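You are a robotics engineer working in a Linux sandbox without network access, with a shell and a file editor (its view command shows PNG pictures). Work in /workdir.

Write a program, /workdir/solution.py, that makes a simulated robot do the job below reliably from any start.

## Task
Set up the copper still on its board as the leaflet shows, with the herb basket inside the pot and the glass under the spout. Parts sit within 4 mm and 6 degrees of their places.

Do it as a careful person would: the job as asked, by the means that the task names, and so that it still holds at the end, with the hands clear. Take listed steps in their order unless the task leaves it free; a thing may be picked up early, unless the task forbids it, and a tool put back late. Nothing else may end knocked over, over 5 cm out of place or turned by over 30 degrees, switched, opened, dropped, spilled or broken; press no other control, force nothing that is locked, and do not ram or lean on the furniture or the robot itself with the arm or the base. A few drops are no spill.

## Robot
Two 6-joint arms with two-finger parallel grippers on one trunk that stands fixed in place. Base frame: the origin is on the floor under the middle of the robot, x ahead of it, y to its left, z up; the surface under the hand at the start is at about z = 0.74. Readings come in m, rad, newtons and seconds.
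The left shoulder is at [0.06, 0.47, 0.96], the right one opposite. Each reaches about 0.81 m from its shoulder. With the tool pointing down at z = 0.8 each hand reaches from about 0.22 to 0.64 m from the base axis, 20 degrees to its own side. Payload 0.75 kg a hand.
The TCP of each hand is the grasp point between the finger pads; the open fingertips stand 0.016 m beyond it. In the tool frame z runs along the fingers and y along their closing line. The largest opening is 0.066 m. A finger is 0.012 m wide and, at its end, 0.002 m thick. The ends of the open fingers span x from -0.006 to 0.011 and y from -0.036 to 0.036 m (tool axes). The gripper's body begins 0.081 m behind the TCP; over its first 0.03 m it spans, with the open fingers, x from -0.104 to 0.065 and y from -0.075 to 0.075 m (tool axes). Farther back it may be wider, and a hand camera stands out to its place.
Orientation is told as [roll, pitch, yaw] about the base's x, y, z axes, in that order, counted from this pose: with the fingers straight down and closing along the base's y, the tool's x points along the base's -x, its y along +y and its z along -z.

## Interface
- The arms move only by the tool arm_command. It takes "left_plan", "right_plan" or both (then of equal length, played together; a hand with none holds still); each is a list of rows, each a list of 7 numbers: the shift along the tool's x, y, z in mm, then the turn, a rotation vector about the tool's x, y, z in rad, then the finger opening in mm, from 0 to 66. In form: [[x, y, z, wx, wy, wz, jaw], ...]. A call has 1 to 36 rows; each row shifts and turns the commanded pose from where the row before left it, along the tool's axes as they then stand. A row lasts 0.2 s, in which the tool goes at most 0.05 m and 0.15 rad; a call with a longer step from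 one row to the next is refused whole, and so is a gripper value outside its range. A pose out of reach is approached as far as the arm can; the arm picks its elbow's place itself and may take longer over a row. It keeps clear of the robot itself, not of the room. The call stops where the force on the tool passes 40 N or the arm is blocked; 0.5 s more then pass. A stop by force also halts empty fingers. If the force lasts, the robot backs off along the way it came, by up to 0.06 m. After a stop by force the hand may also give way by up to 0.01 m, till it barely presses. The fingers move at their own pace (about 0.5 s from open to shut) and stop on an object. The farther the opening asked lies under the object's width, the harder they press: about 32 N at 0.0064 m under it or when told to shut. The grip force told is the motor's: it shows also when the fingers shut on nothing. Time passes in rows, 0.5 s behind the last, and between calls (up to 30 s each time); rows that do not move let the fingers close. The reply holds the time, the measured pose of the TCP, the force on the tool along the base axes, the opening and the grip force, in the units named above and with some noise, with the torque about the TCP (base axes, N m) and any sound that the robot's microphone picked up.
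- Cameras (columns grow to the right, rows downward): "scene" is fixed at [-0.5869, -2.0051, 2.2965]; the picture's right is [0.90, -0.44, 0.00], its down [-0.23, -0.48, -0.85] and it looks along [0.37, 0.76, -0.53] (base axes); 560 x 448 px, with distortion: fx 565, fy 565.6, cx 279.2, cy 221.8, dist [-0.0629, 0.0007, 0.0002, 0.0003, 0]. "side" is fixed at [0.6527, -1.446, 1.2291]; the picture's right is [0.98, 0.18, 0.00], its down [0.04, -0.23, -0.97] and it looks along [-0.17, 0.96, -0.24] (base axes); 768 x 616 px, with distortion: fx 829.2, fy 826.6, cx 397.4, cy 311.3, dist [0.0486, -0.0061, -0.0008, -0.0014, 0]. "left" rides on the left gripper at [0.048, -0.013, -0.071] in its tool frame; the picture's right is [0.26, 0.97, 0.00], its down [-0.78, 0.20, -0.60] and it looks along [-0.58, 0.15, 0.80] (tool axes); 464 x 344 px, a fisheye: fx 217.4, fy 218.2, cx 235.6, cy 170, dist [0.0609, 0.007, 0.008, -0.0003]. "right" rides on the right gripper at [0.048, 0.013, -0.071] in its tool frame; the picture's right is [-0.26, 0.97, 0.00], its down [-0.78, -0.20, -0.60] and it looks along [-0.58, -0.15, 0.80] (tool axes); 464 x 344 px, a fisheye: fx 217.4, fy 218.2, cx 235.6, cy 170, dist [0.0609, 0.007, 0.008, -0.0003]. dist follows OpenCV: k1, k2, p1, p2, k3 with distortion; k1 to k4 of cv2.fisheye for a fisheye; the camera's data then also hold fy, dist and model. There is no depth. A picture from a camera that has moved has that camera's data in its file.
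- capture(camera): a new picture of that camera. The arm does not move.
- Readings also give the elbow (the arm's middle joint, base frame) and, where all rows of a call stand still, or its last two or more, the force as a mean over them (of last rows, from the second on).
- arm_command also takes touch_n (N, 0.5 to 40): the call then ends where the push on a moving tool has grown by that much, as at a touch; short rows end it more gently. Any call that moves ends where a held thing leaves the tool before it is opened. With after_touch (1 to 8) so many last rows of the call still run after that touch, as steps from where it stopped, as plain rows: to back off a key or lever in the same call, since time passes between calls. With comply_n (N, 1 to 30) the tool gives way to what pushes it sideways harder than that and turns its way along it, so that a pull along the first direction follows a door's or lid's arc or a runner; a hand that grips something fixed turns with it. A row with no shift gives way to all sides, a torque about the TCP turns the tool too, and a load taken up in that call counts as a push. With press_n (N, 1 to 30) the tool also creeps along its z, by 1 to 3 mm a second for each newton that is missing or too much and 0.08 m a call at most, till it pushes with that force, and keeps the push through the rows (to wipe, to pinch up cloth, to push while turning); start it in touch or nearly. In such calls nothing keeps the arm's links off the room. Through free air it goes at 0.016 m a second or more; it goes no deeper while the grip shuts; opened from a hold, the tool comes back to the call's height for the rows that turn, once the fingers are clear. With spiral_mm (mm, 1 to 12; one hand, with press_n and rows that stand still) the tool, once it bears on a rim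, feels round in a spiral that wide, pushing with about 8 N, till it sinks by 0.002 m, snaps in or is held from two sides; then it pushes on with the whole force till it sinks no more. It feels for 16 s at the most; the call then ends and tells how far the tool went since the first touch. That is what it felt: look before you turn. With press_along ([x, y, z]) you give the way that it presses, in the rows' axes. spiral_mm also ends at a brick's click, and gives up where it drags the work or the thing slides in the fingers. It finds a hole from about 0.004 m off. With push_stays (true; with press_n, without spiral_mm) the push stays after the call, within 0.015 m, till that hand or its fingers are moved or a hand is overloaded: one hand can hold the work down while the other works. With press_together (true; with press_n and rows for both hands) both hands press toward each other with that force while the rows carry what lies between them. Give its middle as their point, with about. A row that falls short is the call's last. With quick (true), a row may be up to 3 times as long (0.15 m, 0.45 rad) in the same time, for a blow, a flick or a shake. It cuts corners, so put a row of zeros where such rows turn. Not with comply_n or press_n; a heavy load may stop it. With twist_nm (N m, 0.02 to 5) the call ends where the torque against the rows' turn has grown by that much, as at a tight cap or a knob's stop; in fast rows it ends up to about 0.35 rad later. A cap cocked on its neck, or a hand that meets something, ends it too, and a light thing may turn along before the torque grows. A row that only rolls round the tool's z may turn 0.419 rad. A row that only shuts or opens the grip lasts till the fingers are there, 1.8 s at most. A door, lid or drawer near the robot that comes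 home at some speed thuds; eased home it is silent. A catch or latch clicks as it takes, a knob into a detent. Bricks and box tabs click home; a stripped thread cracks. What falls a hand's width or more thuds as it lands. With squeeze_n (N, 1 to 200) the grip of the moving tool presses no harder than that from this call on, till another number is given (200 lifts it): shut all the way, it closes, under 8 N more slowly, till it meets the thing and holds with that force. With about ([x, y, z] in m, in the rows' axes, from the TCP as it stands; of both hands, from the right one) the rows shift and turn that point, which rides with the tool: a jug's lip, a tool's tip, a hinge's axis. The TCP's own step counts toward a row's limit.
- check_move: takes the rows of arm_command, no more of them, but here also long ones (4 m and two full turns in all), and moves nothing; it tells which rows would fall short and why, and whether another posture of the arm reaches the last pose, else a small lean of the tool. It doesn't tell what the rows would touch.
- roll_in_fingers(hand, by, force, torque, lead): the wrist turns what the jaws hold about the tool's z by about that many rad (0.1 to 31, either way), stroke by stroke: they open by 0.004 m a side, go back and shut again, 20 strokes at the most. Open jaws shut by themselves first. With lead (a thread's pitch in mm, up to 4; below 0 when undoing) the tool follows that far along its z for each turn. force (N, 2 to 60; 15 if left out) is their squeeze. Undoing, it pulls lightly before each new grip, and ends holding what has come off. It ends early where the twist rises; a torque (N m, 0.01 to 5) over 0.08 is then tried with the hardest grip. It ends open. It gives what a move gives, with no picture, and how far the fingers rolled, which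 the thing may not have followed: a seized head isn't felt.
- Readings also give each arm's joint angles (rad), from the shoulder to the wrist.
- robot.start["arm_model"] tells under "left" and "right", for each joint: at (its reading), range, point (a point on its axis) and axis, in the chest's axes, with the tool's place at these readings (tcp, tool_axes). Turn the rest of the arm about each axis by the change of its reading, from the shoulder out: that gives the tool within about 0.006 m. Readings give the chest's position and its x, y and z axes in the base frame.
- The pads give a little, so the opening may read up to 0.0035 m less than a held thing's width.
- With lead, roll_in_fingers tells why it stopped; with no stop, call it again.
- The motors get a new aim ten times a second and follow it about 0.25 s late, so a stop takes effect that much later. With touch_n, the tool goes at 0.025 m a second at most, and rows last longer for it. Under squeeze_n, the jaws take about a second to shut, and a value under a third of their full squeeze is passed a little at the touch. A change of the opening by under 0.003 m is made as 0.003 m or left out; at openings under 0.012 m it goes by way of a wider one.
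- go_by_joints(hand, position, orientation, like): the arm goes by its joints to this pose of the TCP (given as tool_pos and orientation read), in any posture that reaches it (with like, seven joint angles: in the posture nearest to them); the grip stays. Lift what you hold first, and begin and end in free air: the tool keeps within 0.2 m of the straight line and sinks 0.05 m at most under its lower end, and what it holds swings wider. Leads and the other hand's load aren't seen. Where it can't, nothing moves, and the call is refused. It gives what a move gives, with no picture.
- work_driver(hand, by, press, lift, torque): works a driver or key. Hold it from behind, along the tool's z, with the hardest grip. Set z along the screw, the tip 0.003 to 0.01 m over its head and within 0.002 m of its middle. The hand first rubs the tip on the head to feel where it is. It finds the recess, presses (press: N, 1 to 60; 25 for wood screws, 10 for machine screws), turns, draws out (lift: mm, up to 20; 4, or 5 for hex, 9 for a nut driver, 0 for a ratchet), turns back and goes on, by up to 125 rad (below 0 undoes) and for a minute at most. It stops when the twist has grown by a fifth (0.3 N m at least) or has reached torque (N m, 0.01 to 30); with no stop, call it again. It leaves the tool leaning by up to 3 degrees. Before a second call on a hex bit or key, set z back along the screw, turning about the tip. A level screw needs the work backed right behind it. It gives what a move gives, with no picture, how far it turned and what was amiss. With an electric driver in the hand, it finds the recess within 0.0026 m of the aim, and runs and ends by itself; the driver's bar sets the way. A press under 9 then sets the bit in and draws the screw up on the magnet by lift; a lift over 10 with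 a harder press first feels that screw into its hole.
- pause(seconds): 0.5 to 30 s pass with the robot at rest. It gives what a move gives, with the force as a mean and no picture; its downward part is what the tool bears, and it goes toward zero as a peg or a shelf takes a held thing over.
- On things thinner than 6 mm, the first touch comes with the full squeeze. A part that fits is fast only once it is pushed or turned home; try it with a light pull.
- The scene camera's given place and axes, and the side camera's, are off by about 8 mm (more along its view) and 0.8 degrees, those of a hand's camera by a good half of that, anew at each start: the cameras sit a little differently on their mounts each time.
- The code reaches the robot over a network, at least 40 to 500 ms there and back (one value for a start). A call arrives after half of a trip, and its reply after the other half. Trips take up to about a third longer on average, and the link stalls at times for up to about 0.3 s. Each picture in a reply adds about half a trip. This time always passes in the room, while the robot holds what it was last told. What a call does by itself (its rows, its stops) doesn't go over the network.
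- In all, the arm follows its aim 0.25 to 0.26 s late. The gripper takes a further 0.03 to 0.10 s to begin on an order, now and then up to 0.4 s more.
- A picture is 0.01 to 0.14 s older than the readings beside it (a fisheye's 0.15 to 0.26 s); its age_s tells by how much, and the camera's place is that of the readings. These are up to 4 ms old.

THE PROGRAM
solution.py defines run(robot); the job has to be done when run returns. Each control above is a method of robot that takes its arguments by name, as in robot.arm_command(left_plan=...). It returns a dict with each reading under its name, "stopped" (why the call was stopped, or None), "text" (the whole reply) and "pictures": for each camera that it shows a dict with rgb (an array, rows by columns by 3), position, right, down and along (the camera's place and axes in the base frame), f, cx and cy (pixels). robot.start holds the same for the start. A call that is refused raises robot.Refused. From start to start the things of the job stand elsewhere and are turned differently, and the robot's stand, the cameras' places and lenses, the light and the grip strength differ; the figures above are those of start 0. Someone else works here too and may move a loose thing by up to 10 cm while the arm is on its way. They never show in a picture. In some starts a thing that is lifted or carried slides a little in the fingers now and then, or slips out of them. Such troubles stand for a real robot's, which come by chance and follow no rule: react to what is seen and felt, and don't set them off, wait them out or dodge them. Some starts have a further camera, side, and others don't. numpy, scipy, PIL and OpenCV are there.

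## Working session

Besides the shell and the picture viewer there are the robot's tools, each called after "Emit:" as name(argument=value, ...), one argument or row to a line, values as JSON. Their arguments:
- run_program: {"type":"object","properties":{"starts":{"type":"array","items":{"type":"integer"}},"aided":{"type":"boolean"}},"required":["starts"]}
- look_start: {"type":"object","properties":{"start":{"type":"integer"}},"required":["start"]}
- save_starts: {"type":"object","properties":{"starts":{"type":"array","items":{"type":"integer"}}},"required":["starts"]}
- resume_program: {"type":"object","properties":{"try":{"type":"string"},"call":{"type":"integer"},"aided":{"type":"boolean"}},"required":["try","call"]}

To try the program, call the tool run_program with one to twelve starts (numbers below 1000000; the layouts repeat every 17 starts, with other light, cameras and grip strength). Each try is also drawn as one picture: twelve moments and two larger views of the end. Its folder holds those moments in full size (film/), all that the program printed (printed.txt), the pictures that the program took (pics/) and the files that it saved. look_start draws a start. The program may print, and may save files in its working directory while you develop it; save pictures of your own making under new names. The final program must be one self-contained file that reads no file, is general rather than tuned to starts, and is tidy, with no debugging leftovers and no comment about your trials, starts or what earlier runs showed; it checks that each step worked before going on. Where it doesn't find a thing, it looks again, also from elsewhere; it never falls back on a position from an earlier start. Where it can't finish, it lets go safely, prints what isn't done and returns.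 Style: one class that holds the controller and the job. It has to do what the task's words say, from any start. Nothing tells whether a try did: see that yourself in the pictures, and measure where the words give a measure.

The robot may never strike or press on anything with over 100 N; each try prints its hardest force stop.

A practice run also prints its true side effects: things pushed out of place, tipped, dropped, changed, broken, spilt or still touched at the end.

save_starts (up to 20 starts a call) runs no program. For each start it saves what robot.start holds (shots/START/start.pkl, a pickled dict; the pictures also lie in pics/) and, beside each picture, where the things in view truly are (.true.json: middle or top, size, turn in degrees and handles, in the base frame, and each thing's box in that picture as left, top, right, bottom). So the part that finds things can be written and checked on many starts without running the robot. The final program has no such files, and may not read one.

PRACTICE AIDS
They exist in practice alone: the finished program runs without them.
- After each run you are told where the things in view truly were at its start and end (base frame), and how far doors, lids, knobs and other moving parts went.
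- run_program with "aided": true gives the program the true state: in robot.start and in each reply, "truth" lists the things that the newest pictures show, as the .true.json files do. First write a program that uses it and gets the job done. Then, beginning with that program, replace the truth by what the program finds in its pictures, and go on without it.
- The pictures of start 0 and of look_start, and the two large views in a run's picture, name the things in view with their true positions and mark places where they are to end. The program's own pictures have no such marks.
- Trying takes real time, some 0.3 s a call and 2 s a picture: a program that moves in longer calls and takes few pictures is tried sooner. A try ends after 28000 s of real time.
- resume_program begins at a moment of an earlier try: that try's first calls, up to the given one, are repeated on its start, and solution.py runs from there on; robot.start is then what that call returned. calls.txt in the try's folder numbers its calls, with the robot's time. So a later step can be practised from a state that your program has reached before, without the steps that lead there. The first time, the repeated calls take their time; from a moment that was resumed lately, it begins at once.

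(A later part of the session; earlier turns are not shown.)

```bash
cd /workdir && ls -la . src dev && wc -l src/* && cat src/1_geometry.py src/2_parts.py
```

```text
.:
total 40
drwxr-xr-x  8 agent agent 4096 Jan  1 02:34 .
drwxr-xr-x 22 root  root  4096 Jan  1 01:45 ..
drwxr-xr-x  2 agent agent 4096 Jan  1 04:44 dev
drwxr-xr-x  2 agent agent 4096 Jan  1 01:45 pics
drwxr-xr-x 10 agent agent 4096 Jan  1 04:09 runs
drwxr-xr-x 19 agent agent 4096 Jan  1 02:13 shots
-rw-r--r--  1 agent agent 4875 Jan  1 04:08 solution.py
drwxr-xr-x  2 agent agent 4096 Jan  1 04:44 src
drwxr-xr-x  3 agent agent 4096 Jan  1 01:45 start0

dev:
total 104336
drwxr-xr-x 2 agent agent     4096 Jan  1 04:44 .
drwxr-xr-x 8 agent agent     4096 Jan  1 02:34 ..
-rw-r--r-- 1 agent agent    48412 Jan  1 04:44 _all.py
-rw-r--r-- 1 agent agent  2073718 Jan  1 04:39 a.png
-rw-r--r-- 1 agent agent  5393183 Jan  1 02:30 b.png
-rw-r--r-- 1 agent agent    32207 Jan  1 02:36 ba.pkl
-rw-r--r-- 1 agent agent     4482 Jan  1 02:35 ba.py
-rw-r--r-- 1 agent agent    31543 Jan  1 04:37 ba2.pkl
-rw-r--r-- 1 agent agent     1703 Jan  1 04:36 ba2.py
-rw-r--r-- 1 agent agent  1258322 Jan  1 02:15 c.png
-rw-r--r-- 1 agent agent     2349 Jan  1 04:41 c1.py
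-rw-r--r-- 1 agent agent    21850 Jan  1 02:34 coarse.pkl
-rw-r--r-- 1 agent agent      257 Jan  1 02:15 crop.py
-rw-r--r-- 1 agent agent      612 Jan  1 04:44 d1.py
-rw-r--r-- 1 agent agent     2345 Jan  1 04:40 e1.py
-rw-r--r-- 1 agent agent     2765 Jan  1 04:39 f1.py
-rw-r--r-- 1 agent agent     8401 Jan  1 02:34 geom.py
-rw-r--r-- 1 agent agent     1081 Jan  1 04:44 lib.py
-rw-r--r-- 1 agent agent  5776789 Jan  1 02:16 m0.png
-rw-r--r-- 1 agent agent  5774371 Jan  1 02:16 m1.png
-rw-r--r-- 1 agent agent  4826606 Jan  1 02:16 m2.png
-rw-r--r-- 1 agent agent     1378 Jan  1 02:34 off.py
-rw-r--r-- 1 agent agent     3664 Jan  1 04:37 par.json
-rw-r--r-- 1 agent agent     5057 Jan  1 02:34 shapes.py
-rw-r--r-- 1 agent agent      686 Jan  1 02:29 sheet.py
-rw-r--r-- 1 agent agent     1731 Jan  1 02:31 t1.py
-rw-r--r-- 1 agent agent     2462 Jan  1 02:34 t2.py
-rw-r--r-- 1 agent agent     1918 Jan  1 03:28 t3.py
-rw-r--r-- 1 agent agent     1384 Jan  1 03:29 t4.py
-rw-r--r-- 1 agent agent      635 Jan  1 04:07 t5.py
-rw-r--r-- 1 agent agent      472 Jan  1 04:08 t6.py
-rw-r--r-- 1 agent agent     1340 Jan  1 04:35 t7.py
-rw-r--r-- 1 agent agent     1072 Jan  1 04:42 t8.py
-rw-r--r-- 1 agent agent 37827329 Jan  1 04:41 tour_005_start12.pkl
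-rw-r--r-- 1 agent agent 43597594 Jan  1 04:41 tour_005_start3.pkl
-rw-r--r-- 1 agent agent      646 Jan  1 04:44 truth.py
-rw-r--r-- 1 agent agent     2531 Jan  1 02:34 us_005_start12_left.png
-rw-r--r-- 1 agent agent     2520 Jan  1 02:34 us_005_start12_right.png
-rw-r--r-- 1 agent agent     2566 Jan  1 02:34 us_005_start3_left.png
-rw-r--r-- 1 agent agent     2560 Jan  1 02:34 us_005_start3_right.png
-rw-r--r-- 1 agent agent     2221 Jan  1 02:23 x1.py
-rw-r--r-- 1 agent agent     2777 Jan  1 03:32 x2.py
-rw-r--r-- 1 agent agent     1103 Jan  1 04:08 x3.py
-rw-r--r-- 1 agent agent     3772 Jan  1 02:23 xbase.py
-rw-r--r-- 1 agent agent     1231 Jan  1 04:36 zo.py
-rw-r--r-- 1 agent agent     1102 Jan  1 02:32 zoom.py

src:
total 68
drwxr-xr-x 2 agent agent  4096 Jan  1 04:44 .
drwxr-xr-x 8 agent agent  4096 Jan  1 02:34 ..
-rw-r--r-- 1 agent agent 11165 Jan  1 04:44 1_geometry.py
-rw-r--r-- 1 agent agent  3746 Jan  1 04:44 2_parts.py
-rw-r--r-- 1 agent agent  6680 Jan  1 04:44 3_arm.py
-rw-r--r-- 1 agent agent 12711 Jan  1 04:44 4_vision.py
-rw-r--r-- 1 agent agent  8526 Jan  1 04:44 6a_belief.py
-rw-r--r-- 1 agent agent  5584 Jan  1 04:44 6b_find.py
  271 src/1_geometry.py
   55 src/2_parts.py
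  139 src/3_arm.py
  240 src/4_vision.py
  179 src/6a_belief.py
   90 src/6b_find.py
  974 total
"""Sets up the copper still on its board, in the order of the leaflet.

The hand cameras are matched against outline models of the parts. One Kalman
filter holds the errors of both arms and the poses of all parts. One hand
carries a part while the other hand's camera watches it go into its seat.
"""
from types import SimpleNamespace

import cv2
import numpy as np
from scipy.interpolate import CubicSpline
from scipy.linalg import block_diag
from scipy.spatial import ConvexHull, cKDTree
from scipy.spatial.transform import Rotation

MM = 1e-3
DEG = np.pi / 180
UP = np.array([0.0, 0.0, 1.0])
TABLE = 0.74


# ---------------------------------------------------------------- frames

def unit(v):
    return v / (np.linalg.norm(v, axis=-1, keepdims=True) + 1e-12)


def skew(v):
    return np.array([[0, -v[2], v[1]], [v[2], 0, -v[0]], [-v[1], v[0], 0]])


def rotation(v):
    return cv2.Rodrigues(np.array(v, float))[0]


def frame(position=(0, 0, 0), axes=np.eye(3)):
    pose = np.eye(4)
    pose[:3, :3], pose[:3, 3] = axes, position
    return pose


def spin(angle):
    return frame(axes=rotation([0, 0, angle]))


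def raised(pose, height):
    return frame(UP * height) @ pose


def inverse(pose):
    return frame(-pose[:3, :3].T @ pose[:3, 3], pose[:3, :3].T)


def apply(pose, points):
    return points @ pose[:3, :3].T + pose[:3, 3]


def nudge(twist):
    """The frame reached by a shift and a rotation vector."""
    return frame(twist[:3], rotation(twist[3:]))


def gap(a, b):
    """The twist that nudges frame a onto frame b."""
    step = inverse(a) @ b
    return np.r_[step[:3, 3], Rotation.from_matrix(step[:3, :3]).as_rotvec()]


def carried(pose):
    """Turns a twist of a frame into the twist of `pose`, which rides on it."""
    back = pose[:3, :3].T
    return np.block([[back, -back @ skew(pose[:3, 3])], [np.zeros((3, 3)), back]])


def heading(pose):
    return np.arctan2(pose[1, 0] - pose[0, 1], pose[0, 0] + pose[1, 1])


def lean(pose):
    return np.arccos(np.clip(pose[2, 2], -1, 1))


def levelled(pose):
    return frame(pose[:3, 3]) @ spin(heading(pose))


def wrapped(angle, period=2 * np.pi):
    return (angle + period / 2) % period - period / 2


def between(a, b, step=0.015, turn=0.1):
    """Frames on the straight way from a to b, without a."""
    twist = gap(a, b)
    count = int(max(np.linalg.norm(twist[:3]) / step, np.linalg.norm(twist[3:]) / turn)) + 1
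    return [a @ nudge(twist * (i + 1) / count) for i in range(count)]


def spread(shift, turn):
    """A pose covariance from deviations in mm and degrees."""
    return np.diag(np.r_[np.ones(3) * shift * MM, np.ones(3) * turn * DEG] ** 2)


# ---------------------------------------------------------------- solids
# A solid has smooth skins, sharp creases and a signed distance. Sizes are given in mm.

def curve(points, density=3):
    points = np.array(points, float)
    length = np.r_[0, np.cumsum(np.linalg.norm(np.diff(points, axis=0), axis=1))]
    at = np.interp(np.arange(density * (len(points) - 1) + 1) / density, np.arange(len(points)), length)
    return [tuple(p) for p in CubicSpline(length, points, bc_type="natural")(at)]


def solid(skins, creases, distance, low, high, faces=()):
    return SimpleNamespace(skins=skins, creases=creases, distance=distance, low=low, high=high, faces=faces)


def turned(outline, hidden=(), at=(0, 0), arc=(0, 360)):
    """A solid of revolution. Its (radius, height) outline runs anticlockwise; `hidden` closes it unseen."""
    p = np.array([*outline, *hidden], float) * MM
    centre = np.array([*at, 0]) * MM
    radius = p[:, 0].max()
    angles = np.radians(np.linspace(*arc, int(np.clip(round(radius / MM / 6) * 12, 24, 96)) + 1))
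    out = np.c_[np.cos(angles), np.sin(angles), 0 * angles]

    def sweep(rows):
        return rows[:, None, :1] * out + rows[:, None, 1:] * UP

    side = np.roll(p, -1, 0) - p
    normal = unit(side[:, ::-1] * [1, -1])
    sharp = (normal * np.roll(normal, 1, 0)).sum(1) < 0.8
    corner = unit(normal + np.roll(normal, 1, 0))
    skins, creases = [], []
    for i in range(len(outline)):
        j, length = (i + 1) % len(p), np.linalg.norm(side[i])
        if j < len(outline) and p[i, 0] + p[j, 0] > 0:
            t = np.linspace(0, 1, int(length / (2 * MM)) + 2)[:, None]
            a, b = (normal[i] if sharp[k] or length > 9 * MM else corner[k] for k in (i, j))
            skins.append((sweep(p[i] + t * side[i]) + centre, sweep(unit(a + t * (b - a)))))
        if sharp[i] and p[i, 0] > 0:
            creases.append((sweep(p[[i]])[0] + centre, sweep(corner[[i]])[0], np.cross(UP, out)))

    cell = 0.25 * MM
    origin = np.array([0, p[:, 1].min() - 12 * MM])
    size = ((p.max(0) + 12 * MM - origin) / cell).astype(int) + 1
    inside = np.zeros(size[::-1], np.uint8)
    cv2.fillPoly(inside, [np.round((p - origin) / cell * 16).astype(np.int32)], 1, shift=4)
    field = cell * (cv2.distanceTransform(1 - inside, cv2.DIST_L2, 5) - cv2.distanceTransform(inside, cv2.DIST_L2, 5))

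    def distance(points):
        x, y, z = (points - centre).T
        place = (np.c_[np.hypot(x, y), z] - origin) / cell
        index = np.clip(np.round(place), 0, size - 1).astype(int)
        result = field[index[:, 1], index[:, 0]] + np.linalg.norm(place - index, axis=1) * cell
        if arc != (0, 360):
            in_gap = (np.degrees(np.arctan2(y, x)) - arc[0]) % 360 > arc[1] - arc[0]
            result[in_gap] = np.maximum(result[in_gap], 2 * MM)
        return result

    return solid(skins, creases, distance,
                 centre + [-radius, -radius, p[:, 1].min()], centre + [radius, radius, p[:, 1].max()])


def ring(inner, outer, bottom, top, **place):
    return turned([(inner, bottom), (outer, bottom), (outer, top), (inner, top)], **place)


def rod(radius, bottom, top, **place):
    return turned([(0, bottom), (radius, bottom), (radius, top), (0, top)], **place)


def tube(path, radius):
    p, radius = np.array(path, float) * MM, radius * MM
    across = unit(np.cross(p[-1] - p[0], p[len(p) // 2] - p[0]))
    inward = np.cross(unit(np.gradient(p, axis=0)), across)
    angles = np.linspace(0, 2 * np.pi, 25)[:, None]
    normals = np.cos(angles) * across + np.sin(angles) * inward[:, None]
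    tree = cKDTree(p)
    return solid([(p[:, None] + radius * normals, normals)], [], lambda points: tree.query(points)[0] - radius,
                 p.min(0) - radius, p.max(0) + radius)


def straight_crease(a, b, outward, spacing=2.5 * MM):
    count = int(np.linalg.norm(b - a) / spacing) + 1
    t = (np.arange(count)[:, None] + 0.5) / count
    return a + t * (b - a), np.tile(unit(outward), (count, 1)), np.tile(unit(b - a), (count, 1))


def convex(corners):
    p = np.array(corners, float) * MM
    hull = ConvexHull(p)
    normals = hull.equations[:, :3]
    creases = [straight_crease(*p[np.delete(face, k)], normals[i] + normals[j])
               for i, (face, others) in enumerate(zip(hull.simplices, hull.neighbors))
               for k, j in enumerate(others) if j > i and normals[i] @ normals[j] < 0.9]
    planes = np.unique(hull.equations.round(9), axis=0)
    faces = []
    for a, b, c in p[hull.simplices]:
        u, v = np.meshgrid(*(np.linspace(0, 1, int(np.linalg.norm(e - a) / (6 * MM)) + 2) for e in (b, c)))
        faces.append(a + np.outer(u[u + v <= 1], b - a) + np.outer(v[u + v <= 1], c - a))
    return solid([], creases, lambda points: (points @ planes[:, :3].T + planes[:, 3]).max(1),
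                 p.min(0), p.max(0), faces)


def block(xs, ys, zs):
    return convex([(x, y, z) for x in xs for y in ys for z in zs])


def shape(*solids):
    """Joins solids. `cloud` samples the surface for collision tests."""
    points, normals, links, count = [np.zeros((0, 3))], [np.zeros((0, 3))], [np.zeros((0, 2), int)], 0
    for skin, skin_normals in (skin for s in solids for skin in s.skins):
        index = np.arange(skin[..., 0].size).reshape(skin.shape[:2]) + count
        links += [np.c_[index[:-1].ravel(), index[1:].ravel()], np.c_[index[:, :-1].ravel(), index[:, 1:].ravel()]]
        points.append(skin.reshape(-1, 3))
        normals.append(skin_normals.reshape(-1, 3))
        count += index.size
    crease, outward, along = (np.concatenate([c[k] for s in solids for c in s.creases]) for k in range(3))
    cloud = np.concatenate([crease, *points, *(face for s in solids for face in s.faces)])
    cloud = cloud[np.unique(np.floor(cloud / (5 * MM)), axis=0, return_index=True)[1]]
    return SimpleNamespace(solids=solids, points=np.concatenate(points), normals=np.concatenate(normals),
                           links=np.concatenate(links), crease=crease, outward=outward, along=along, cloud=cloud,
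                           low=np.min([s.low for s in solids], 0), high=np.max([s.high for s in solids], 0))


def distance_to(model, points, limit=0.03):
    """Signed distances of points from a shape, cut off at `limit`."""
    result = np.full(len(points), limit)
    for s in model.solids:
        near = np.flatnonzero(((points > s.low - limit) & (points < s.high + limit)).all(1))
        if len(near):
            result[near] = np.minimum(result[near], s.distance(points[near]))
    return result


def distance_table(model, cell, limit=0.03):
    """A faster form of distance_to for a shape that is asked often."""
    low = model.low - limit
    size = np.ceil((model.high + limit - low) / cell).astype(int) + 1
    table = distance_to(model, np.indices(size).reshape(3, -1).T * cell + low, limit).reshape(size)
    return lambda points: table[tuple(np.clip(((points - low) / cell + 0.5).astype(int), 0, size - 1).T)]


def contour(model, eye):
    """Points on the outlines and creases seen from `eye`, their normals across the view, and the way out."""
    facing = ((model.points - eye) * model.normals).sum(1)
    i, j = model.links[facing[model.links[:, 0]] * facing[model.links[:, 1]] < 0].T
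    t = (facing[i] / (facing[i] - facing[j]))[:, None]
    points = model.points[i] + t * (model.points[j] - model.points[i])
    normals = unit(model.normals[i] + t * (model.normals[j] - model.normals[i]))
    across = unit(np.cross(model.crease - eye, model.along))
    across *= np.where((across * model.outward).sum(1) < 0, -1, 1)[:, None]
    return np.r_[points, model.crease], np.r_[normals, across], np.r_[normals, model.outward]


def blocked(model, eye, points, margin=0.0):
    """Which of the points the shape hides from `eye`."""
    length = np.linalg.norm(eye - points, axis=1)
    way = (eye - points) / length[:, None] + 1e-12
    hit = np.zeros(len(points), bool)
    for s in model.solids:
        a, b = (s.low - margin - points) / way, (s.high + margin - points) / way
        enter, leave = np.maximum(np.minimum(a, b).max(1), 0), np.minimum(np.maximum(a, b).min(1), length)
        rays = np.flatnonzero((leave > enter) & ~hit)
        t = enter[rays]
        while len(rays):
            room = s.distance(points[rays] + t[:, None] * way[rays]) - margin
            hit[rays[room < 0]] = True
            t = t + np.maximum(room, 0.8 * MM)
            going = (room >= 0) & (t < leave[rays])
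            rays, t = rays[going], t[going]
    return hit


# ---------------------------------------------------------------- the parts
# Each part's frame lies in the middle of its foot, z up.

POT_AT, COOLER_AT, GLASS_AT = (-78.6, 18.3), (82.4, 18.0), (82.4, -55.4)
LEGS = [(46 * np.cos(a), 46 * np.sin(a)) for a in np.radians([90, 210, 330])]
PIPE_SPAN = 161

SHAPES = {
    "board": shape(
        block((-150, 150), (-90, 90), (0, 16)),
        ring(25.2, 27.8, 16, 21.5, at=POT_AT),
        *[ring(4.4, 7.2, 16, 23, at=np.add(POT_AT, leg)) for leg in LEGS],
        ring(19.3, 21.8, 16, 21.5, at=GLASS_AT),
        turned([(0, 16), (33.3, 16), (33.3, 24.6), (17.3, 35), (16.8, 40), (21.3, 57.6), (13.7, 82), (23, 83),
                (44.2, 90.2), (44.2, 100), (0, 100)], at=COOLER_AT),
        ring(41.3, 43.5, 100, 116, at=COOLER_AT, arc=(-79, 259))),
    "burner": shape(turned([(0, 0), (23, 0), (23.9, 1.5), *curve([(23.9, 20.6), (20.2, 26), (15, 29.2), (7, 30)]),
                            (7, 35.6), (3, 35.6), (3, 42), (0, 42)])),
    "trivet": shape(ring(42, 50, 55, 66), *[rod(3.1, 0, 55, at=leg) for leg in LEGS]),
    "pot": shape(turned([(0, 0), *curve([(42.4, 0), (52.5, 10), (58.7, 24), (60.3, 38), (57.1, 52), (47.8, 66),
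                                         (35.6, 76), (25.8, 80)]), (25.8, 104), (24.2, 104)],
                        hidden=[(24.2, 55), (0, 55)])),
    "basket": shape(turned([(0, 0), (21, 0), (21, 39), (27, 39), (27, 41), (20.3, 41)], hidden=[(19.5, 2), (0, 2)]),
                    turned([(0, 50), (6.9, 50), (6.9, 63.5), (0, 64)])),
    "head": shape(turned([(28, 0), (30.1, 0), *curve([(30.1, 15.2), (38.9, 25), (40, 38), (37.3, 51), (25.5, 63),
                                                      (16.3, 73), (10.5, 78.6)]), (10.5, 102), (7.8, 102)],
                         hidden=[(7.8, 70), (0, 70), (0, 45), (28, 40)])),
    "glass": shape(turned([(0, 0), (17.8, 0), (21.5, 55), (20.3, 55)], hidden=[(16.5, 7), (0, 7)])),
    "cooler": shape(turned([(0, 0), (39.6, 0), (39.6, 70.5), (40.1, 73.3), (36.3, 73.3)], hidden=[(37, 55), (0, 55)]),
                    turned([(8.9, 75), (8.9, 97), (6.7, 97)], hidden=[(6.7, 55), (8.9, 55)]),
                    tube(curve([(0, -39, 11.7), (0, -50, 11.7), (0, -60, 11), (0, -67, 9), (0, -72.3, 4)], 4), 3.3)),
    "pipe": shape(turned([(11.8, 74.4), (14.8, 74.4), (14.8, 91), (8.5, 103.2), (6.4, 116), (5.9, 116.2), (5.9, 136),
                          (3.2, 136)], hidden=[(3.2, 106), (0, 106), (0, 92), (11.8, 92)]),
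                  tube(curve([(4, 0, 111.7), (25, 0, 117.8), (55, 0, 118.8), (90, 0, 105.9), (117.3, 0, 90),
                              (149.7, 0, 60), (160.5, 0, 32), (PIPE_SPAN, 0, 14)], 10), 5.2),
                  turned([(0, 0), (5.2, 0), (5.2, 14)], hidden=[(4, 20), (0, 20)], at=(PIPE_SPAN, 0))),
    "thermometer": shape(turned([(0, 33.5), (17, 33.5), (17, 40.5), (16.3, 42), (0, 42)]), rod(1.7, 0, 33.5)),
    "holder": shape(turned([(0, 0), (20, 0), (20, 4.5), (8.8, 4.5), (8.8, 27), (0, 27)])),
    "rest": shape(block((-110, 110), (-30, 30), (0, 10)), rod(10.4, 10, 102, at=(-80.3, 0)),
                  ring(6.7, 12.7, 10, 24.2, at=(80.5, 0))),
}

COLOUR_OF = {"board": "dark wood", "rest": "pale wood", "pot": "copper", "cooler": "copper", "head": "copper",
             "pipe": "copper", "trivet": "iron", "basket": "brass", "burner": "brass", "glass": "green",
             "holder": "pale wood", "thermometer": "white"}
# After what turn about its upright a part looks the same again; the others are round.
PERIOD = {"board": 2 * np.pi, "rest": 2 * np.pi, "pipe": 2 * np.pi, "cooler": 2 * np.pi, "trivet": 2 * np.pi / 3}
PIPE_ON_REST = 12 * MM


def turns_of(name, step):
    period = PERIOD.get(name, 2 * np.pi)
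    return np.arange(0, period - 1e-6, step)
```

```bash
cd /workdir && cat src/3_arm.py src/4_vision.py
```

```text
# ---------------------------------------------------------------- the arms

HANDS = ("left", "right")
OTHER = {"left": "right", "right": "left"}
SIDE = {"left": 1, "right": -1}
SHOULDER = {hand: np.array([0.06, 0.47 * SIDE[hand], 0.96]) for hand in HANDS}
SENSE = {"left": np.array([-1, 1, 1, -1, 1, -1]), "right": np.ones(6)}
UPPER_ARM, FOREARM, WRIST = np.array([0.06, 0, 0.3]), 0.3, 0.2
CROOK = np.arctan2(UPPER_ARM[0], UPPER_ARM[2])
JOINT_LOW = np.array([-3.054, -1.815, 0.035, -3.054, -1.833, -3.054])
JOINT_HIGH = np.array([3.054, 1.222, 3.107, 3.054, 2.199, 3.054])
FINGERS_DOWN = np.diag([-1.0, 1, -1])
OPEN = 0.066
MOUNT = {hand: frame([0.048, -0.0127 * s, -0.0707], Rotation.from_matrix(np.transpose(
    [[0.256 * s, 0.9667, 0], [-0.776, 0.2055 * s, -0.5965], [-0.5765, 0.1525 * s, 0.8025]])).as_matrix())
    for hand, s in SIDE.items()}


def aimed(azimuth, tilt):
    """Tool axes: fingers down, then tilted toward the azimuth; they close level."""
    return rotation([0, 0, azimuth]) @ rotation([0, -tilt, 0]) @ FINGERS_DOWN


def linkage(hand, joints):
    """The tool frame and, for each joint, its axis and a point on it."""
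    q = joints * SENSE[hand]
    waist = rotation([0, 0, q[0]])
    elbow = SHOULDER[hand] + waist @ rotation([0, q[1], 0]) @ UPPER_ARM
    forearm = waist @ rotation([0, q[1] + q[2], 0])
    wrist = elbow + FOREARM * forearm[:, 2]
    rolled = forearm @ rotation([0, 0, q[3]])
    axes = rolled @ rotation([0, q[4], 0]) @ rotation([0, 0, q[5]])
    return SimpleNamespace(
        tool=frame(wrist + WRIST * axes[:, 2], axes), elbow=elbow, wrist=wrist,
        axes=np.array([UP, waist[:, 1], waist[:, 1], forearm[:, 2], rolled[:, 1], axes[:, 2]]) * SENSE[hand][:, None],
        points=np.array([SHOULDER[hand], SHOULDER[hand], elbow, wrist, wrist, wrist]))


def joints_for(hand, tools):
    """The joint angles for tool frames, elbow up; an unreachable frame gives a straight arm."""
    wrist = tools[..., :3, 3] - WRIST * tools[..., :3, 2] - SHOULDER[hand]
    x, y, z = np.moveaxis(wrist, -1, 0)
    upper = np.linalg.norm(UPPER_ARM)
    bend = np.arccos(np.clip((x * x + y * y + z * z - upper ** 2 - FOREARM ** 2) / (2 * upper * FOREARM), -1, 1))
    waist = np.arctan2(y, x)
    pitch = np.arctan2(np.hypot(x, y), z) - np.arctan2(FOREARM * np.sin(bend), upper + FOREARM * np.cos(bend))
    cw, sw, cp, sp = np.cos(waist), np.sin(waist), np.cos(pitch + bend), np.sin(pitch + bend)
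    forearm = np.stack([np.stack(row, -1) for row in
                        [(cw * cp, sw * cp, -sp), (-sw, cw, 0 * cw), (cw * sp, sw * sp, cp)]], -2)
    rest = forearm @ tools[..., :3, :3]
    return SENSE[hand] * np.stack([
        waist, pitch - CROOK, bend + CROOK, np.arctan2(rest[..., 1, 2], rest[..., 0, 2]),
        np.arccos(np.clip(rest[..., 2, 2], -1, 1)), np.arctan2(rest[..., 2, 1], -rest[..., 2, 0])], -1)


def strain(joints, spare=0.0):
    """How awkward postures are: infinite at the limits, and near a straight elbow or wrist."""
    bend, wrist = joints[..., 2] - CROOK, joints[..., 4]
    room = np.minimum(joints - JOINT_LOW, JOINT_HIGH - joints).min(-1)
    cost = (6 * np.maximum(1.0 - bend, 0) ** 2 + 8 * np.maximum(0.55 - wrist, 0) ** 2
            + 4 * np.maximum(0.5 - room, 0) ** 2 + 0.03 * np.abs(joints[..., 3]) + 0.02 * np.abs(joints[..., 5]))
    return np.where((bend > 0.36 + spare) & (wrist > 0.2 + spare) & (room > 0.04 + spare), cost, np.inf)


def torques_of(chain, centre, mass):
    arms = centre - chain.points
    return 9.8 * mass * (chain.axes[:, 1] * arms[:, 0] - chain.axes[:, 0] * arms[:, 1])


def weight_torques(hand, chain):
    """What the weight of the links asks of each joint, in N m."""
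    return (torques_of(chain, (SHOULDER[hand] + chain.elbow) / 2, 0.8) * (np.arange(6) < 2)
            + torques_of(chain, (chain.elbow + chain.wrist) / 2, 0.8) * (np.arange(6) < 3)
            + torques_of(chain, apply(chain.tool, np.array([-0.01, 0, -0.12])), 0.7))


# The finger on the tool's +y side; y counts from the opening at the fingertips.
FINGER_PIECES = [
    [(-2, 0, 16), (8, 0, 16), (-2, 2, 16), (8, 2, 16), (19, 5.5, -38), (19, 25.7, -38),
     (-27, 7, -54), (-27, 14, -54), (-12, 26, -54), (19, 31, -54)],
    [(x, y, z) for x, z in [(19.5, -38), (24, -45), (26, -52), (24, -58), (0, -58)] for y in (6.5, 31)],
    [(x, y, z) for x in (-28, 20) for y in (7, 34) for z in (-54, -90)],
]
FINGER_EDGES = [  # two ends and the way out of the finger
    [(-1.8, 0, 16), (-26.9, 7, -53), (-1, -1, 0)],
    [(-2, 0, 16), (7.9, 0.1, 16), (0, -1, 1)],
    [(8, 2.1, 16), (18.6, 25.7, -37.9), (1, 1, 0.5)],
    [(9.7, 6.4, -43.6), (4.6, 3.5, -17), (-1, -1, 0)],
]


def finger(side):
    mirror = np.array([1, side, 1])
    model = shape(*[convex(np.array(piece) * mirror) for piece in FINGER_PIECES])
    model.hulls = [np.concatenate([crease[0] for crease in s.creases]) for s in model.solids]
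    return model


def finger_edges(width):
    """The straight edges of both fingers, by which a hand's camera finds its own place."""
    creases = [straight_crease(*(np.array([a, b]) * MM + [0, width / 2, 0]) * [1, side, 1],
                               np.array(out) * [1, side, 1], 1.5 * MM)
               for a, b, out in FINGER_EDGES for side in (1, -1)]
    model = shape(solid([], creases, None, np.zeros(3), np.zeros(3)))
    model.solids = ()
    return model


FINGER = {side: finger(side) for side in (1, -1)}
PALM = shape(block((-32, 30), (-75, 75), (-100, -81)), block((-32, 30), (-32, 32), (-215, -100)),
             block((-106, -30), (-24, 24), (-135, -81)), block((30, 65), (-32, 32), (-105, -68)))


def hand_pieces(tool, width):
    """The shapes of a hand, each with its frame."""
    return [(PALM, tool)] + [(FINGER[side], tool @ frame([0, side * width / 2, 0])) for side in (1, -1)]


FINGER_DISTANCE = distance_table(FINGER[1], 1.5 * MM)
PALM_DISTANCE = distance_table(PALM, 3 * MM)


def hand_room(tool, width, points):
    """The least distance of points from a hand."""
    local = apply(inverse(tool), points)
    local = local[((local > PALM.low - 0.03) & (local < [0.095, 0.105, 0.045])).all(1)]
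    if not len(local):
        return 0.03
    beside = np.c_[local[:, 0], np.abs(local[:, 1]) - width / 2, local[:, 2]]
    return min(PALM_DISTANCE(local).min(), FINGER_DISTANCE(beside).min())


def hand_corners(tool, width):
    fingers = [(x, side * (y + width / 2 / MM), z) for piece in FINGER_PIECES for x, y, z in piece for side in (1, -1)]
    boxes = [(x, y, z) for s in PALM.solids for x in (s.low[0], s.high[0]) for y in (s.low[1], s.high[1])
             for z in (s.low[2], s.high[2])]
    return apply(tool, np.r_[np.array(fingers) * MM, boxes])


# ---------------------------------------------------------------- pictures

def project(lens, points):
    """Fisheye pixels of points given in the camera's frame."""
    radius = np.hypot(points[..., 0], points[..., 1]) + 1e-12
    angle = np.arctan2(radius, points[..., 2])
    a2, (k1, k2, k3, k4) = angle * angle, (float(k) for k in lens["dist"])
    scale = angle * (1 + a2 * (k1 + a2 * (k2 + a2 * (k3 + a2 * k4)))) / radius
    return np.stack([lens["f"] * scale * points[..., 0] + lens["cx"],
                     lens["fy"] * scale * points[..., 1] + lens["cy"]], -1)


def sample(image, pixels, how=cv2.INTER_LINEAR):
    return cv2.remap(image, pixels.astype(np.float32), None, how)


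def make_view(picture):
    image = picture["rgb"].astype(np.float32)
    rows, columns = np.indices(image.shape[:2])
    lit = np.hypot(columns - picture["cx"], rows - picture["cy"]) < 1.17 * picture["f"]
    lit[:2], lit[-2:], lit[:, :2], lit[:, -2:] = False, False, False, False
    return SimpleNamespace(lens=picture, image=image, usable=lit.astype(np.uint8), edges={})


def mask_fingers(view, mount, width):
    hidden = np.zeros_like(view.usable)
    for model, pose in hand_pieces(inverse(mount), width)[1:]:
        for hull in model.hulls:
            pixels = np.round(project(view.lens, apply(pose, hull))).astype(np.int32)
            cv2.fillConvexPoly(hidden, cv2.convexHull(pixels), 1)
    view.usable = view.usable & (1 - cv2.dilate(hidden, np.ones((5, 5))))
    view.edges = {}


def in_view(view, points):
    """Which points, given in the camera's frame, fall on usable pixels."""
    if not len(points):
        return np.zeros(0, bool)
    return sample(view.usable, project(view.lens, points)[None], cv2.INTER_NEAREST)[0] > 0


def visible_edges(view, model, pose, others, spacing=3.0):
    """Unhidden edge points of a shape at `pose` in the camera's frame, and their normals."""
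    eye = inverse(pose)[:3, 3]
    points, normals, outward = contour(model, eye)
    keep = np.flatnonzero(in_view(view, apply(pose, points)))
    lifted = points + 0.45 * MM * outward + 0.3 * MM * normals + 1.2 * MM * unit(eye - points)
    keep = keep[~blocked(model, eye, lifted[keep])]
    cells = (project(view.lens, apply(pose, points[keep])) / spacing).astype(int) @ [1, 4096]
    keep = keep[np.unique(cells, return_index=True)[1]]
    for other, other_pose, margin in others:
        step = inverse(other_pose) @ pose
        keep = keep[~blocked(other, apply(step, eye), apply(step, lifted[keep]), margin)]
    return points[keep], normals[keep]


def edge_strength(view, blur):
    """How near each pixel lies to an edge, from 0 to 1, for eight directions of its normal."""
    if blur not in view.edges:
        smooth = cv2.GaussianBlur(view.image, None, 0.7)
        dx, dy = (cv2.Sobel(smooth, cv2.CV_32F, 1 - k, k, scale=1 / 8) for k in (0, 1))
        xx, xy, yy = (dx * dx).sum(2), (dx * dy).sum(2), (dy * dy).sum(2)
        size, angle = np.sqrt(xx + yy), np.arctan2(2 * xy, xx - yy) / 2
        pixels = np.dstack(np.indices(size.shape)[::-1])
        step = np.dstack([np.cos(angle), np.sin(angle)])
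        crest = (size >= sample(size, pixels + step)) & (size >= sample(size, pixels - step)) & (view.usable > 0)
        layers = []
        for k in range(8):
            along = crest & (np.abs(wrapped(angle - k * np.pi / 8, np.pi)) < 0.33)
            near = [cv2.distanceTransform((~(along & (size > level))).astype(np.uint8), cv2.DIST_L2, 3)
                    for level in (5, 12)]
            layers.append(np.minimum(near, 1e3))
        for width in (1.3, 3.0):
            view.edges[width] = np.exp(-0.5 * (np.array(layers) / width) ** 2).mean(1)
    return view.edges[blur]


def edge_scores(view, pose, points, normals, twists, blur):
    """The mean edge strength under a contour, for each of many twists of its pose."""
    turns = pose[:3, :3] @ Rotation.from_rotvec(twists[:, 3:]).as_matrix()
    moved = (points @ turns.transpose(0, 2, 1) + apply(pose, twists[:, None, :3])).astype(np.float32)
    across = project(view.lens, apply(pose, points + MM * normals)) - project(view.lens, apply(pose, points))
    layer = np.round(np.arctan2(across[:, 1], across[:, 0]) / (np.pi / 8)).astype(int) % 8
    pixels = np.clip(np.round(project(view.lens, moved)).astype(int), 0, np.array(view.usable.shape[::-1]) - 1)
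    return edge_strength(view, blur)[layer, pixels[..., 1], pixels[..., 0]].mean(1)


def edge_candidates(view, pose, points, normals, reach):
    """For each contour point, the offsets in pixels and the weights of the picture's edges across it."""
    ray = unit(apply(pose, points))
    across = normals @ pose[:3, :3].T
    along = np.cross(ray, across)
    steps = np.arange(-reach - 1, reach + 1.01, 0.5)
    line = ray[:, None] + steps[:, None] / view.lens["f"] * across[:, None]
    pixels = [project(view.lens, line + s / view.lens["f"] * along[:, None]) for s in (-1, 0, 1)]
    colours = sum(sample(view.image, p, cv2.INTER_CUBIC) for p in pixels) / 3
    slope = np.linalg.norm(colours[:, 2:] - colours[:, :-2], axis=-1)
    before, peak, after = slope[:, :-2], slope[:, 1:-1], slope[:, 2:]
    offsets = steps[2:-2] + 0.25 * (before - after) / np.minimum(before - 2 * peak + after, -1e-6)
    usable = sample(view.usable, pixels[1], cv2.INTER_NEAREST)[:, 2:-2] > 0
    peak = np.where((peak > before) & (peak >= after) & usable, peak, 0)
    best = np.argsort(-peak, 1)[:, :3]
    peak = np.take_along_axis(peak, best, 1)
    weights = np.minimum(peak / 16, 1) ** 2 * np.sqrt(peak / (peak[:, :1] + 1e-6))
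    return np.take_along_axis(offsets, best, 1), weights


def pixel_slopes(view, pose, points, normals):
    """How far each contour point moves across its edge, in pixels, for a twist of the pose."""
    scale = view.lens["f"] / np.linalg.norm(apply(pose, points), axis=1)
    return scale[:, None] * np.c_[normals, np.cross(points, normals)]


def coarse_twist(view, pose, points, normals, prior, doubt):
    """Searches the twists that the prior allows for the one that lays the contour on edges."""
    random = np.random.default_rng(0)
    pick = random.permutation(len(points))[:140]
    root = np.linalg.cholesky(prior)
    draws = random.normal(size=(int(np.clip(60 * doubt ** 1.5, 200, 3000)), 6)) * 1.3
    draws[0] = 0
    scatter = min(0.5, 3 / doubt)
    for blur in (3.0, 3.0, 3.0, 1.3, 1.3):
        scores = edge_scores(view, pose, points[pick], normals[pick], draws @ root.T, blur)
        best = draws[np.argsort(0.002 * (draws ** 2).sum(1) - scores)[:12]]
        draws = np.r_[best, np.repeat(best, 25, 0) + scatter * random.normal(size=(300, 6))]
        scatter *= 0.7
    return root @ best[0]


def fit_shape(view, model, pose, prior, others=()):
    """Fits a shape's pose in the camera's frame to the picture's edges, given a covariance for it."""
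    points, normals = visible_edges(view, model, pose, others)
    if len(points) < 14:
        return None
    slopes = pixel_slopes(view, pose, points, normals)
    doubt = np.sqrt(((slopes @ prior) * slopes).sum(1).mean())
    start, stiffness = pose, np.linalg.inv(prior)
    stages = [(3, (1.3, 0.9, 0.7, 0.7))]
    if doubt > 1.5:
        pose = pose @ nudge(coarse_twist(view, pose, points, normals, prior, doubt))
        stages = [(6, (3, 2.2, 1.6))] * (2 if doubt > 8 else 1) + stages
    for reach, widths in stages:
        if pose is not start:
            points, normals = visible_edges(view, model, pose, others)
            if len(points) < 14:
                return None
        offsets, weights = edge_candidates(view, pose, points, normals, reach)
        # A seventh unknown lets the whole outline swell, as blur and glare make it do.
        slopes = np.c_[pixel_slopes(view, pose, points, normals), np.ones(len(points))]
        step, so_far = np.zeros(7), gap(start, pose)
        for width in widths:
            match = weights * np.exp(-0.5 * ((offsets - (slopes @ step)[:, None]) / width) ** 2)
            trust = match.sum(1) / (match.sum(1) + 0.15)
            target = (match * offsets).sum(1) / (match.sum(1) + 1e-9)
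            weighted = slopes.T * trust / (0.4 + width) ** 2
            information = weighted @ slopes + np.diag([0, 0, 0, 0, 0, 0, 16])
            step = np.linalg.solve(information + block_diag(stiffness, 0),
                                   weighted @ target - np.r_[stiffness @ so_far, 0])
        pose = pose @ nudge(step[:6])
    total = gap(start, pose)
    return SimpleNamespace(
        pose=pose, count=len(points), support=np.minimum(match.sum(1), 1).mean(), pull=stiffness @ total,
        surprise=np.sqrt(total @ stiffness @ total), doubt=doubt,
        information=information[:6, :6] - np.outer(information[6, :6], information[6, :6]) / information[6, 6])


# Colours against the table's: log(red / green), log(green / blue), log(brightness), and their deviations.
COLOURS = {
    "dark wood": [(0.27, 0.19, -0.5), (0.08, 0.1, 0.3)],
    "pale wood": [(0.16, 0.27, 0.0), (0.06, 0.08, 0.25)],
    "copper": [(0.52, 0.42, -0.55), (0.17, 0.15, 0.6)],
    "brass": [(0.18, 0.65, -0.42), (0.09, 0.22, 0.5)],
    "iron": [(0.02, 0.0, -1.0), (0.08, 0.08, 0.35)],
    "green": [(-0.27, 0.09, -0.33), (0.13, 0.1, 0.3)],
    "white": [(-0.05, -0.08, 0.38), (0.07, 0.08, 0.15)],
}
CELL = 4 * MM


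def colour_features(view):
    """The picture's colours against those of the bare table, or None if it shows too little table."""
    smooth = np.log(cv2.GaussianBlur(view.image, None, 0.8) + 8)
    table = np.mgrid[0.28:0.72:0.01, -0.6:0.6:0.01, TABLE:1:1].reshape(3, -1).T
    table = apply(inverse(view.camera), table)
    table = table[in_view(view, table)]
    if len(table) < 100:
        return None
    colours = sample(smooth, project(view.lens, table)[None])[0]
    tint = np.ptp(colours, axis=1)
    red, green, blue = np.moveaxis(smooth - np.median(colours[tint < np.percentile(tint, 60)], 0), -1, 0)
    return np.dstack([red - green, green - blue, (red + green + blue) / 3])


def colour_volumes(views, colours, low, high):
    """For each colour, how much the views show it along their rays through each cell over the table."""
    size = np.ceil((high - low) / CELL).astype(int)
    cells = (np.indices(size).reshape(3, -1).T * CELL + low).astype(np.float32)
    sums = {colour: np.zeros(size, np.float32) for colour in colours}
    weights = np.full(size, 0.1, np.float32)
    for view in views:
        features = colour_features(view)
        if features is None:
            continue
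        local = apply(inverse(view.camera).astype(np.float32), cells).reshape(size[0], -1, 3)
        pixels = project(view.lens, local)
        weight = (sample(view.usable, pixels, cv2.INTER_NEAREST) / (0.4 + 8 * (local ** 2).sum(-1))).reshape(size)
        weights += weight
        for colour in colours:
            mean, deviation = np.float32(COLOURS[colour])
            likeness = np.exp(-0.25 * (((features - mean) / deviation) ** 4).sum(-1) ** 0.7).astype(np.float32)
            sums[colour] += weight * sample(likeness, pixels).reshape(size)
    return {colour: total / weights for colour, total in sums.items()}


def likely_places(model, stances, volume, low, count):
    """The poses at which a shape is best filled by a colour and not surrounded by it."""
    random = np.random.default_rng(0)
    around = random.uniform(model.low - 0.014, model.high + 0.014, (3000, 3))
    around = around[np.abs(distance_to(model, around) - 0.011) < 0.003][:150]
    inside = random.uniform(model.low, model.high, (40000, 3))
    inside = inside[distance_to(model, inside) < 0][:150]
    pad = int(np.linalg.norm(np.maximum(model.high, -model.low)) / CELL) + 6
    layers = np.ascontiguousarray(np.pad(volume, [(pad, pad), (pad, pad), (0, 0)]).transpose(2, 0, 1))
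    rows, columns, levels = volume.shape
    scores = np.zeros((len(stances), rows, columns), np.float32)
    for score, stance in zip(scores, stances):
        for points, sign in ((inside, 1), (around, -1)):
            cells = np.round((apply(stance, points) - UP * low[2]) / CELL).astype(int)
            cells = cells[(cells[:, 2] >= 0) & (cells[:, 2] < levels)]
            for i, j, k in cells:
                score += sign / len(cells) * layers[k, pad + i:pad + i + rows, pad + j:pad + j + columns]
    places = []
    while len(places) < count and scores.max() > 0.03:
        best, i, j = np.unravel_index(scores.argmax(), scores.shape)
        places.append((scores[best, i, j], frame([low[0] + i * CELL, low[1] + j * CELL, 0]) @ stances[best]))
        alike = [np.linalg.norm(gap(stances[best], stance)[3:]) < 0.4 for stance in stances]
        scores[alike, max(i - 5, 0):i + 6, max(j - 5, 0):j + 6] = 0
    return places
```

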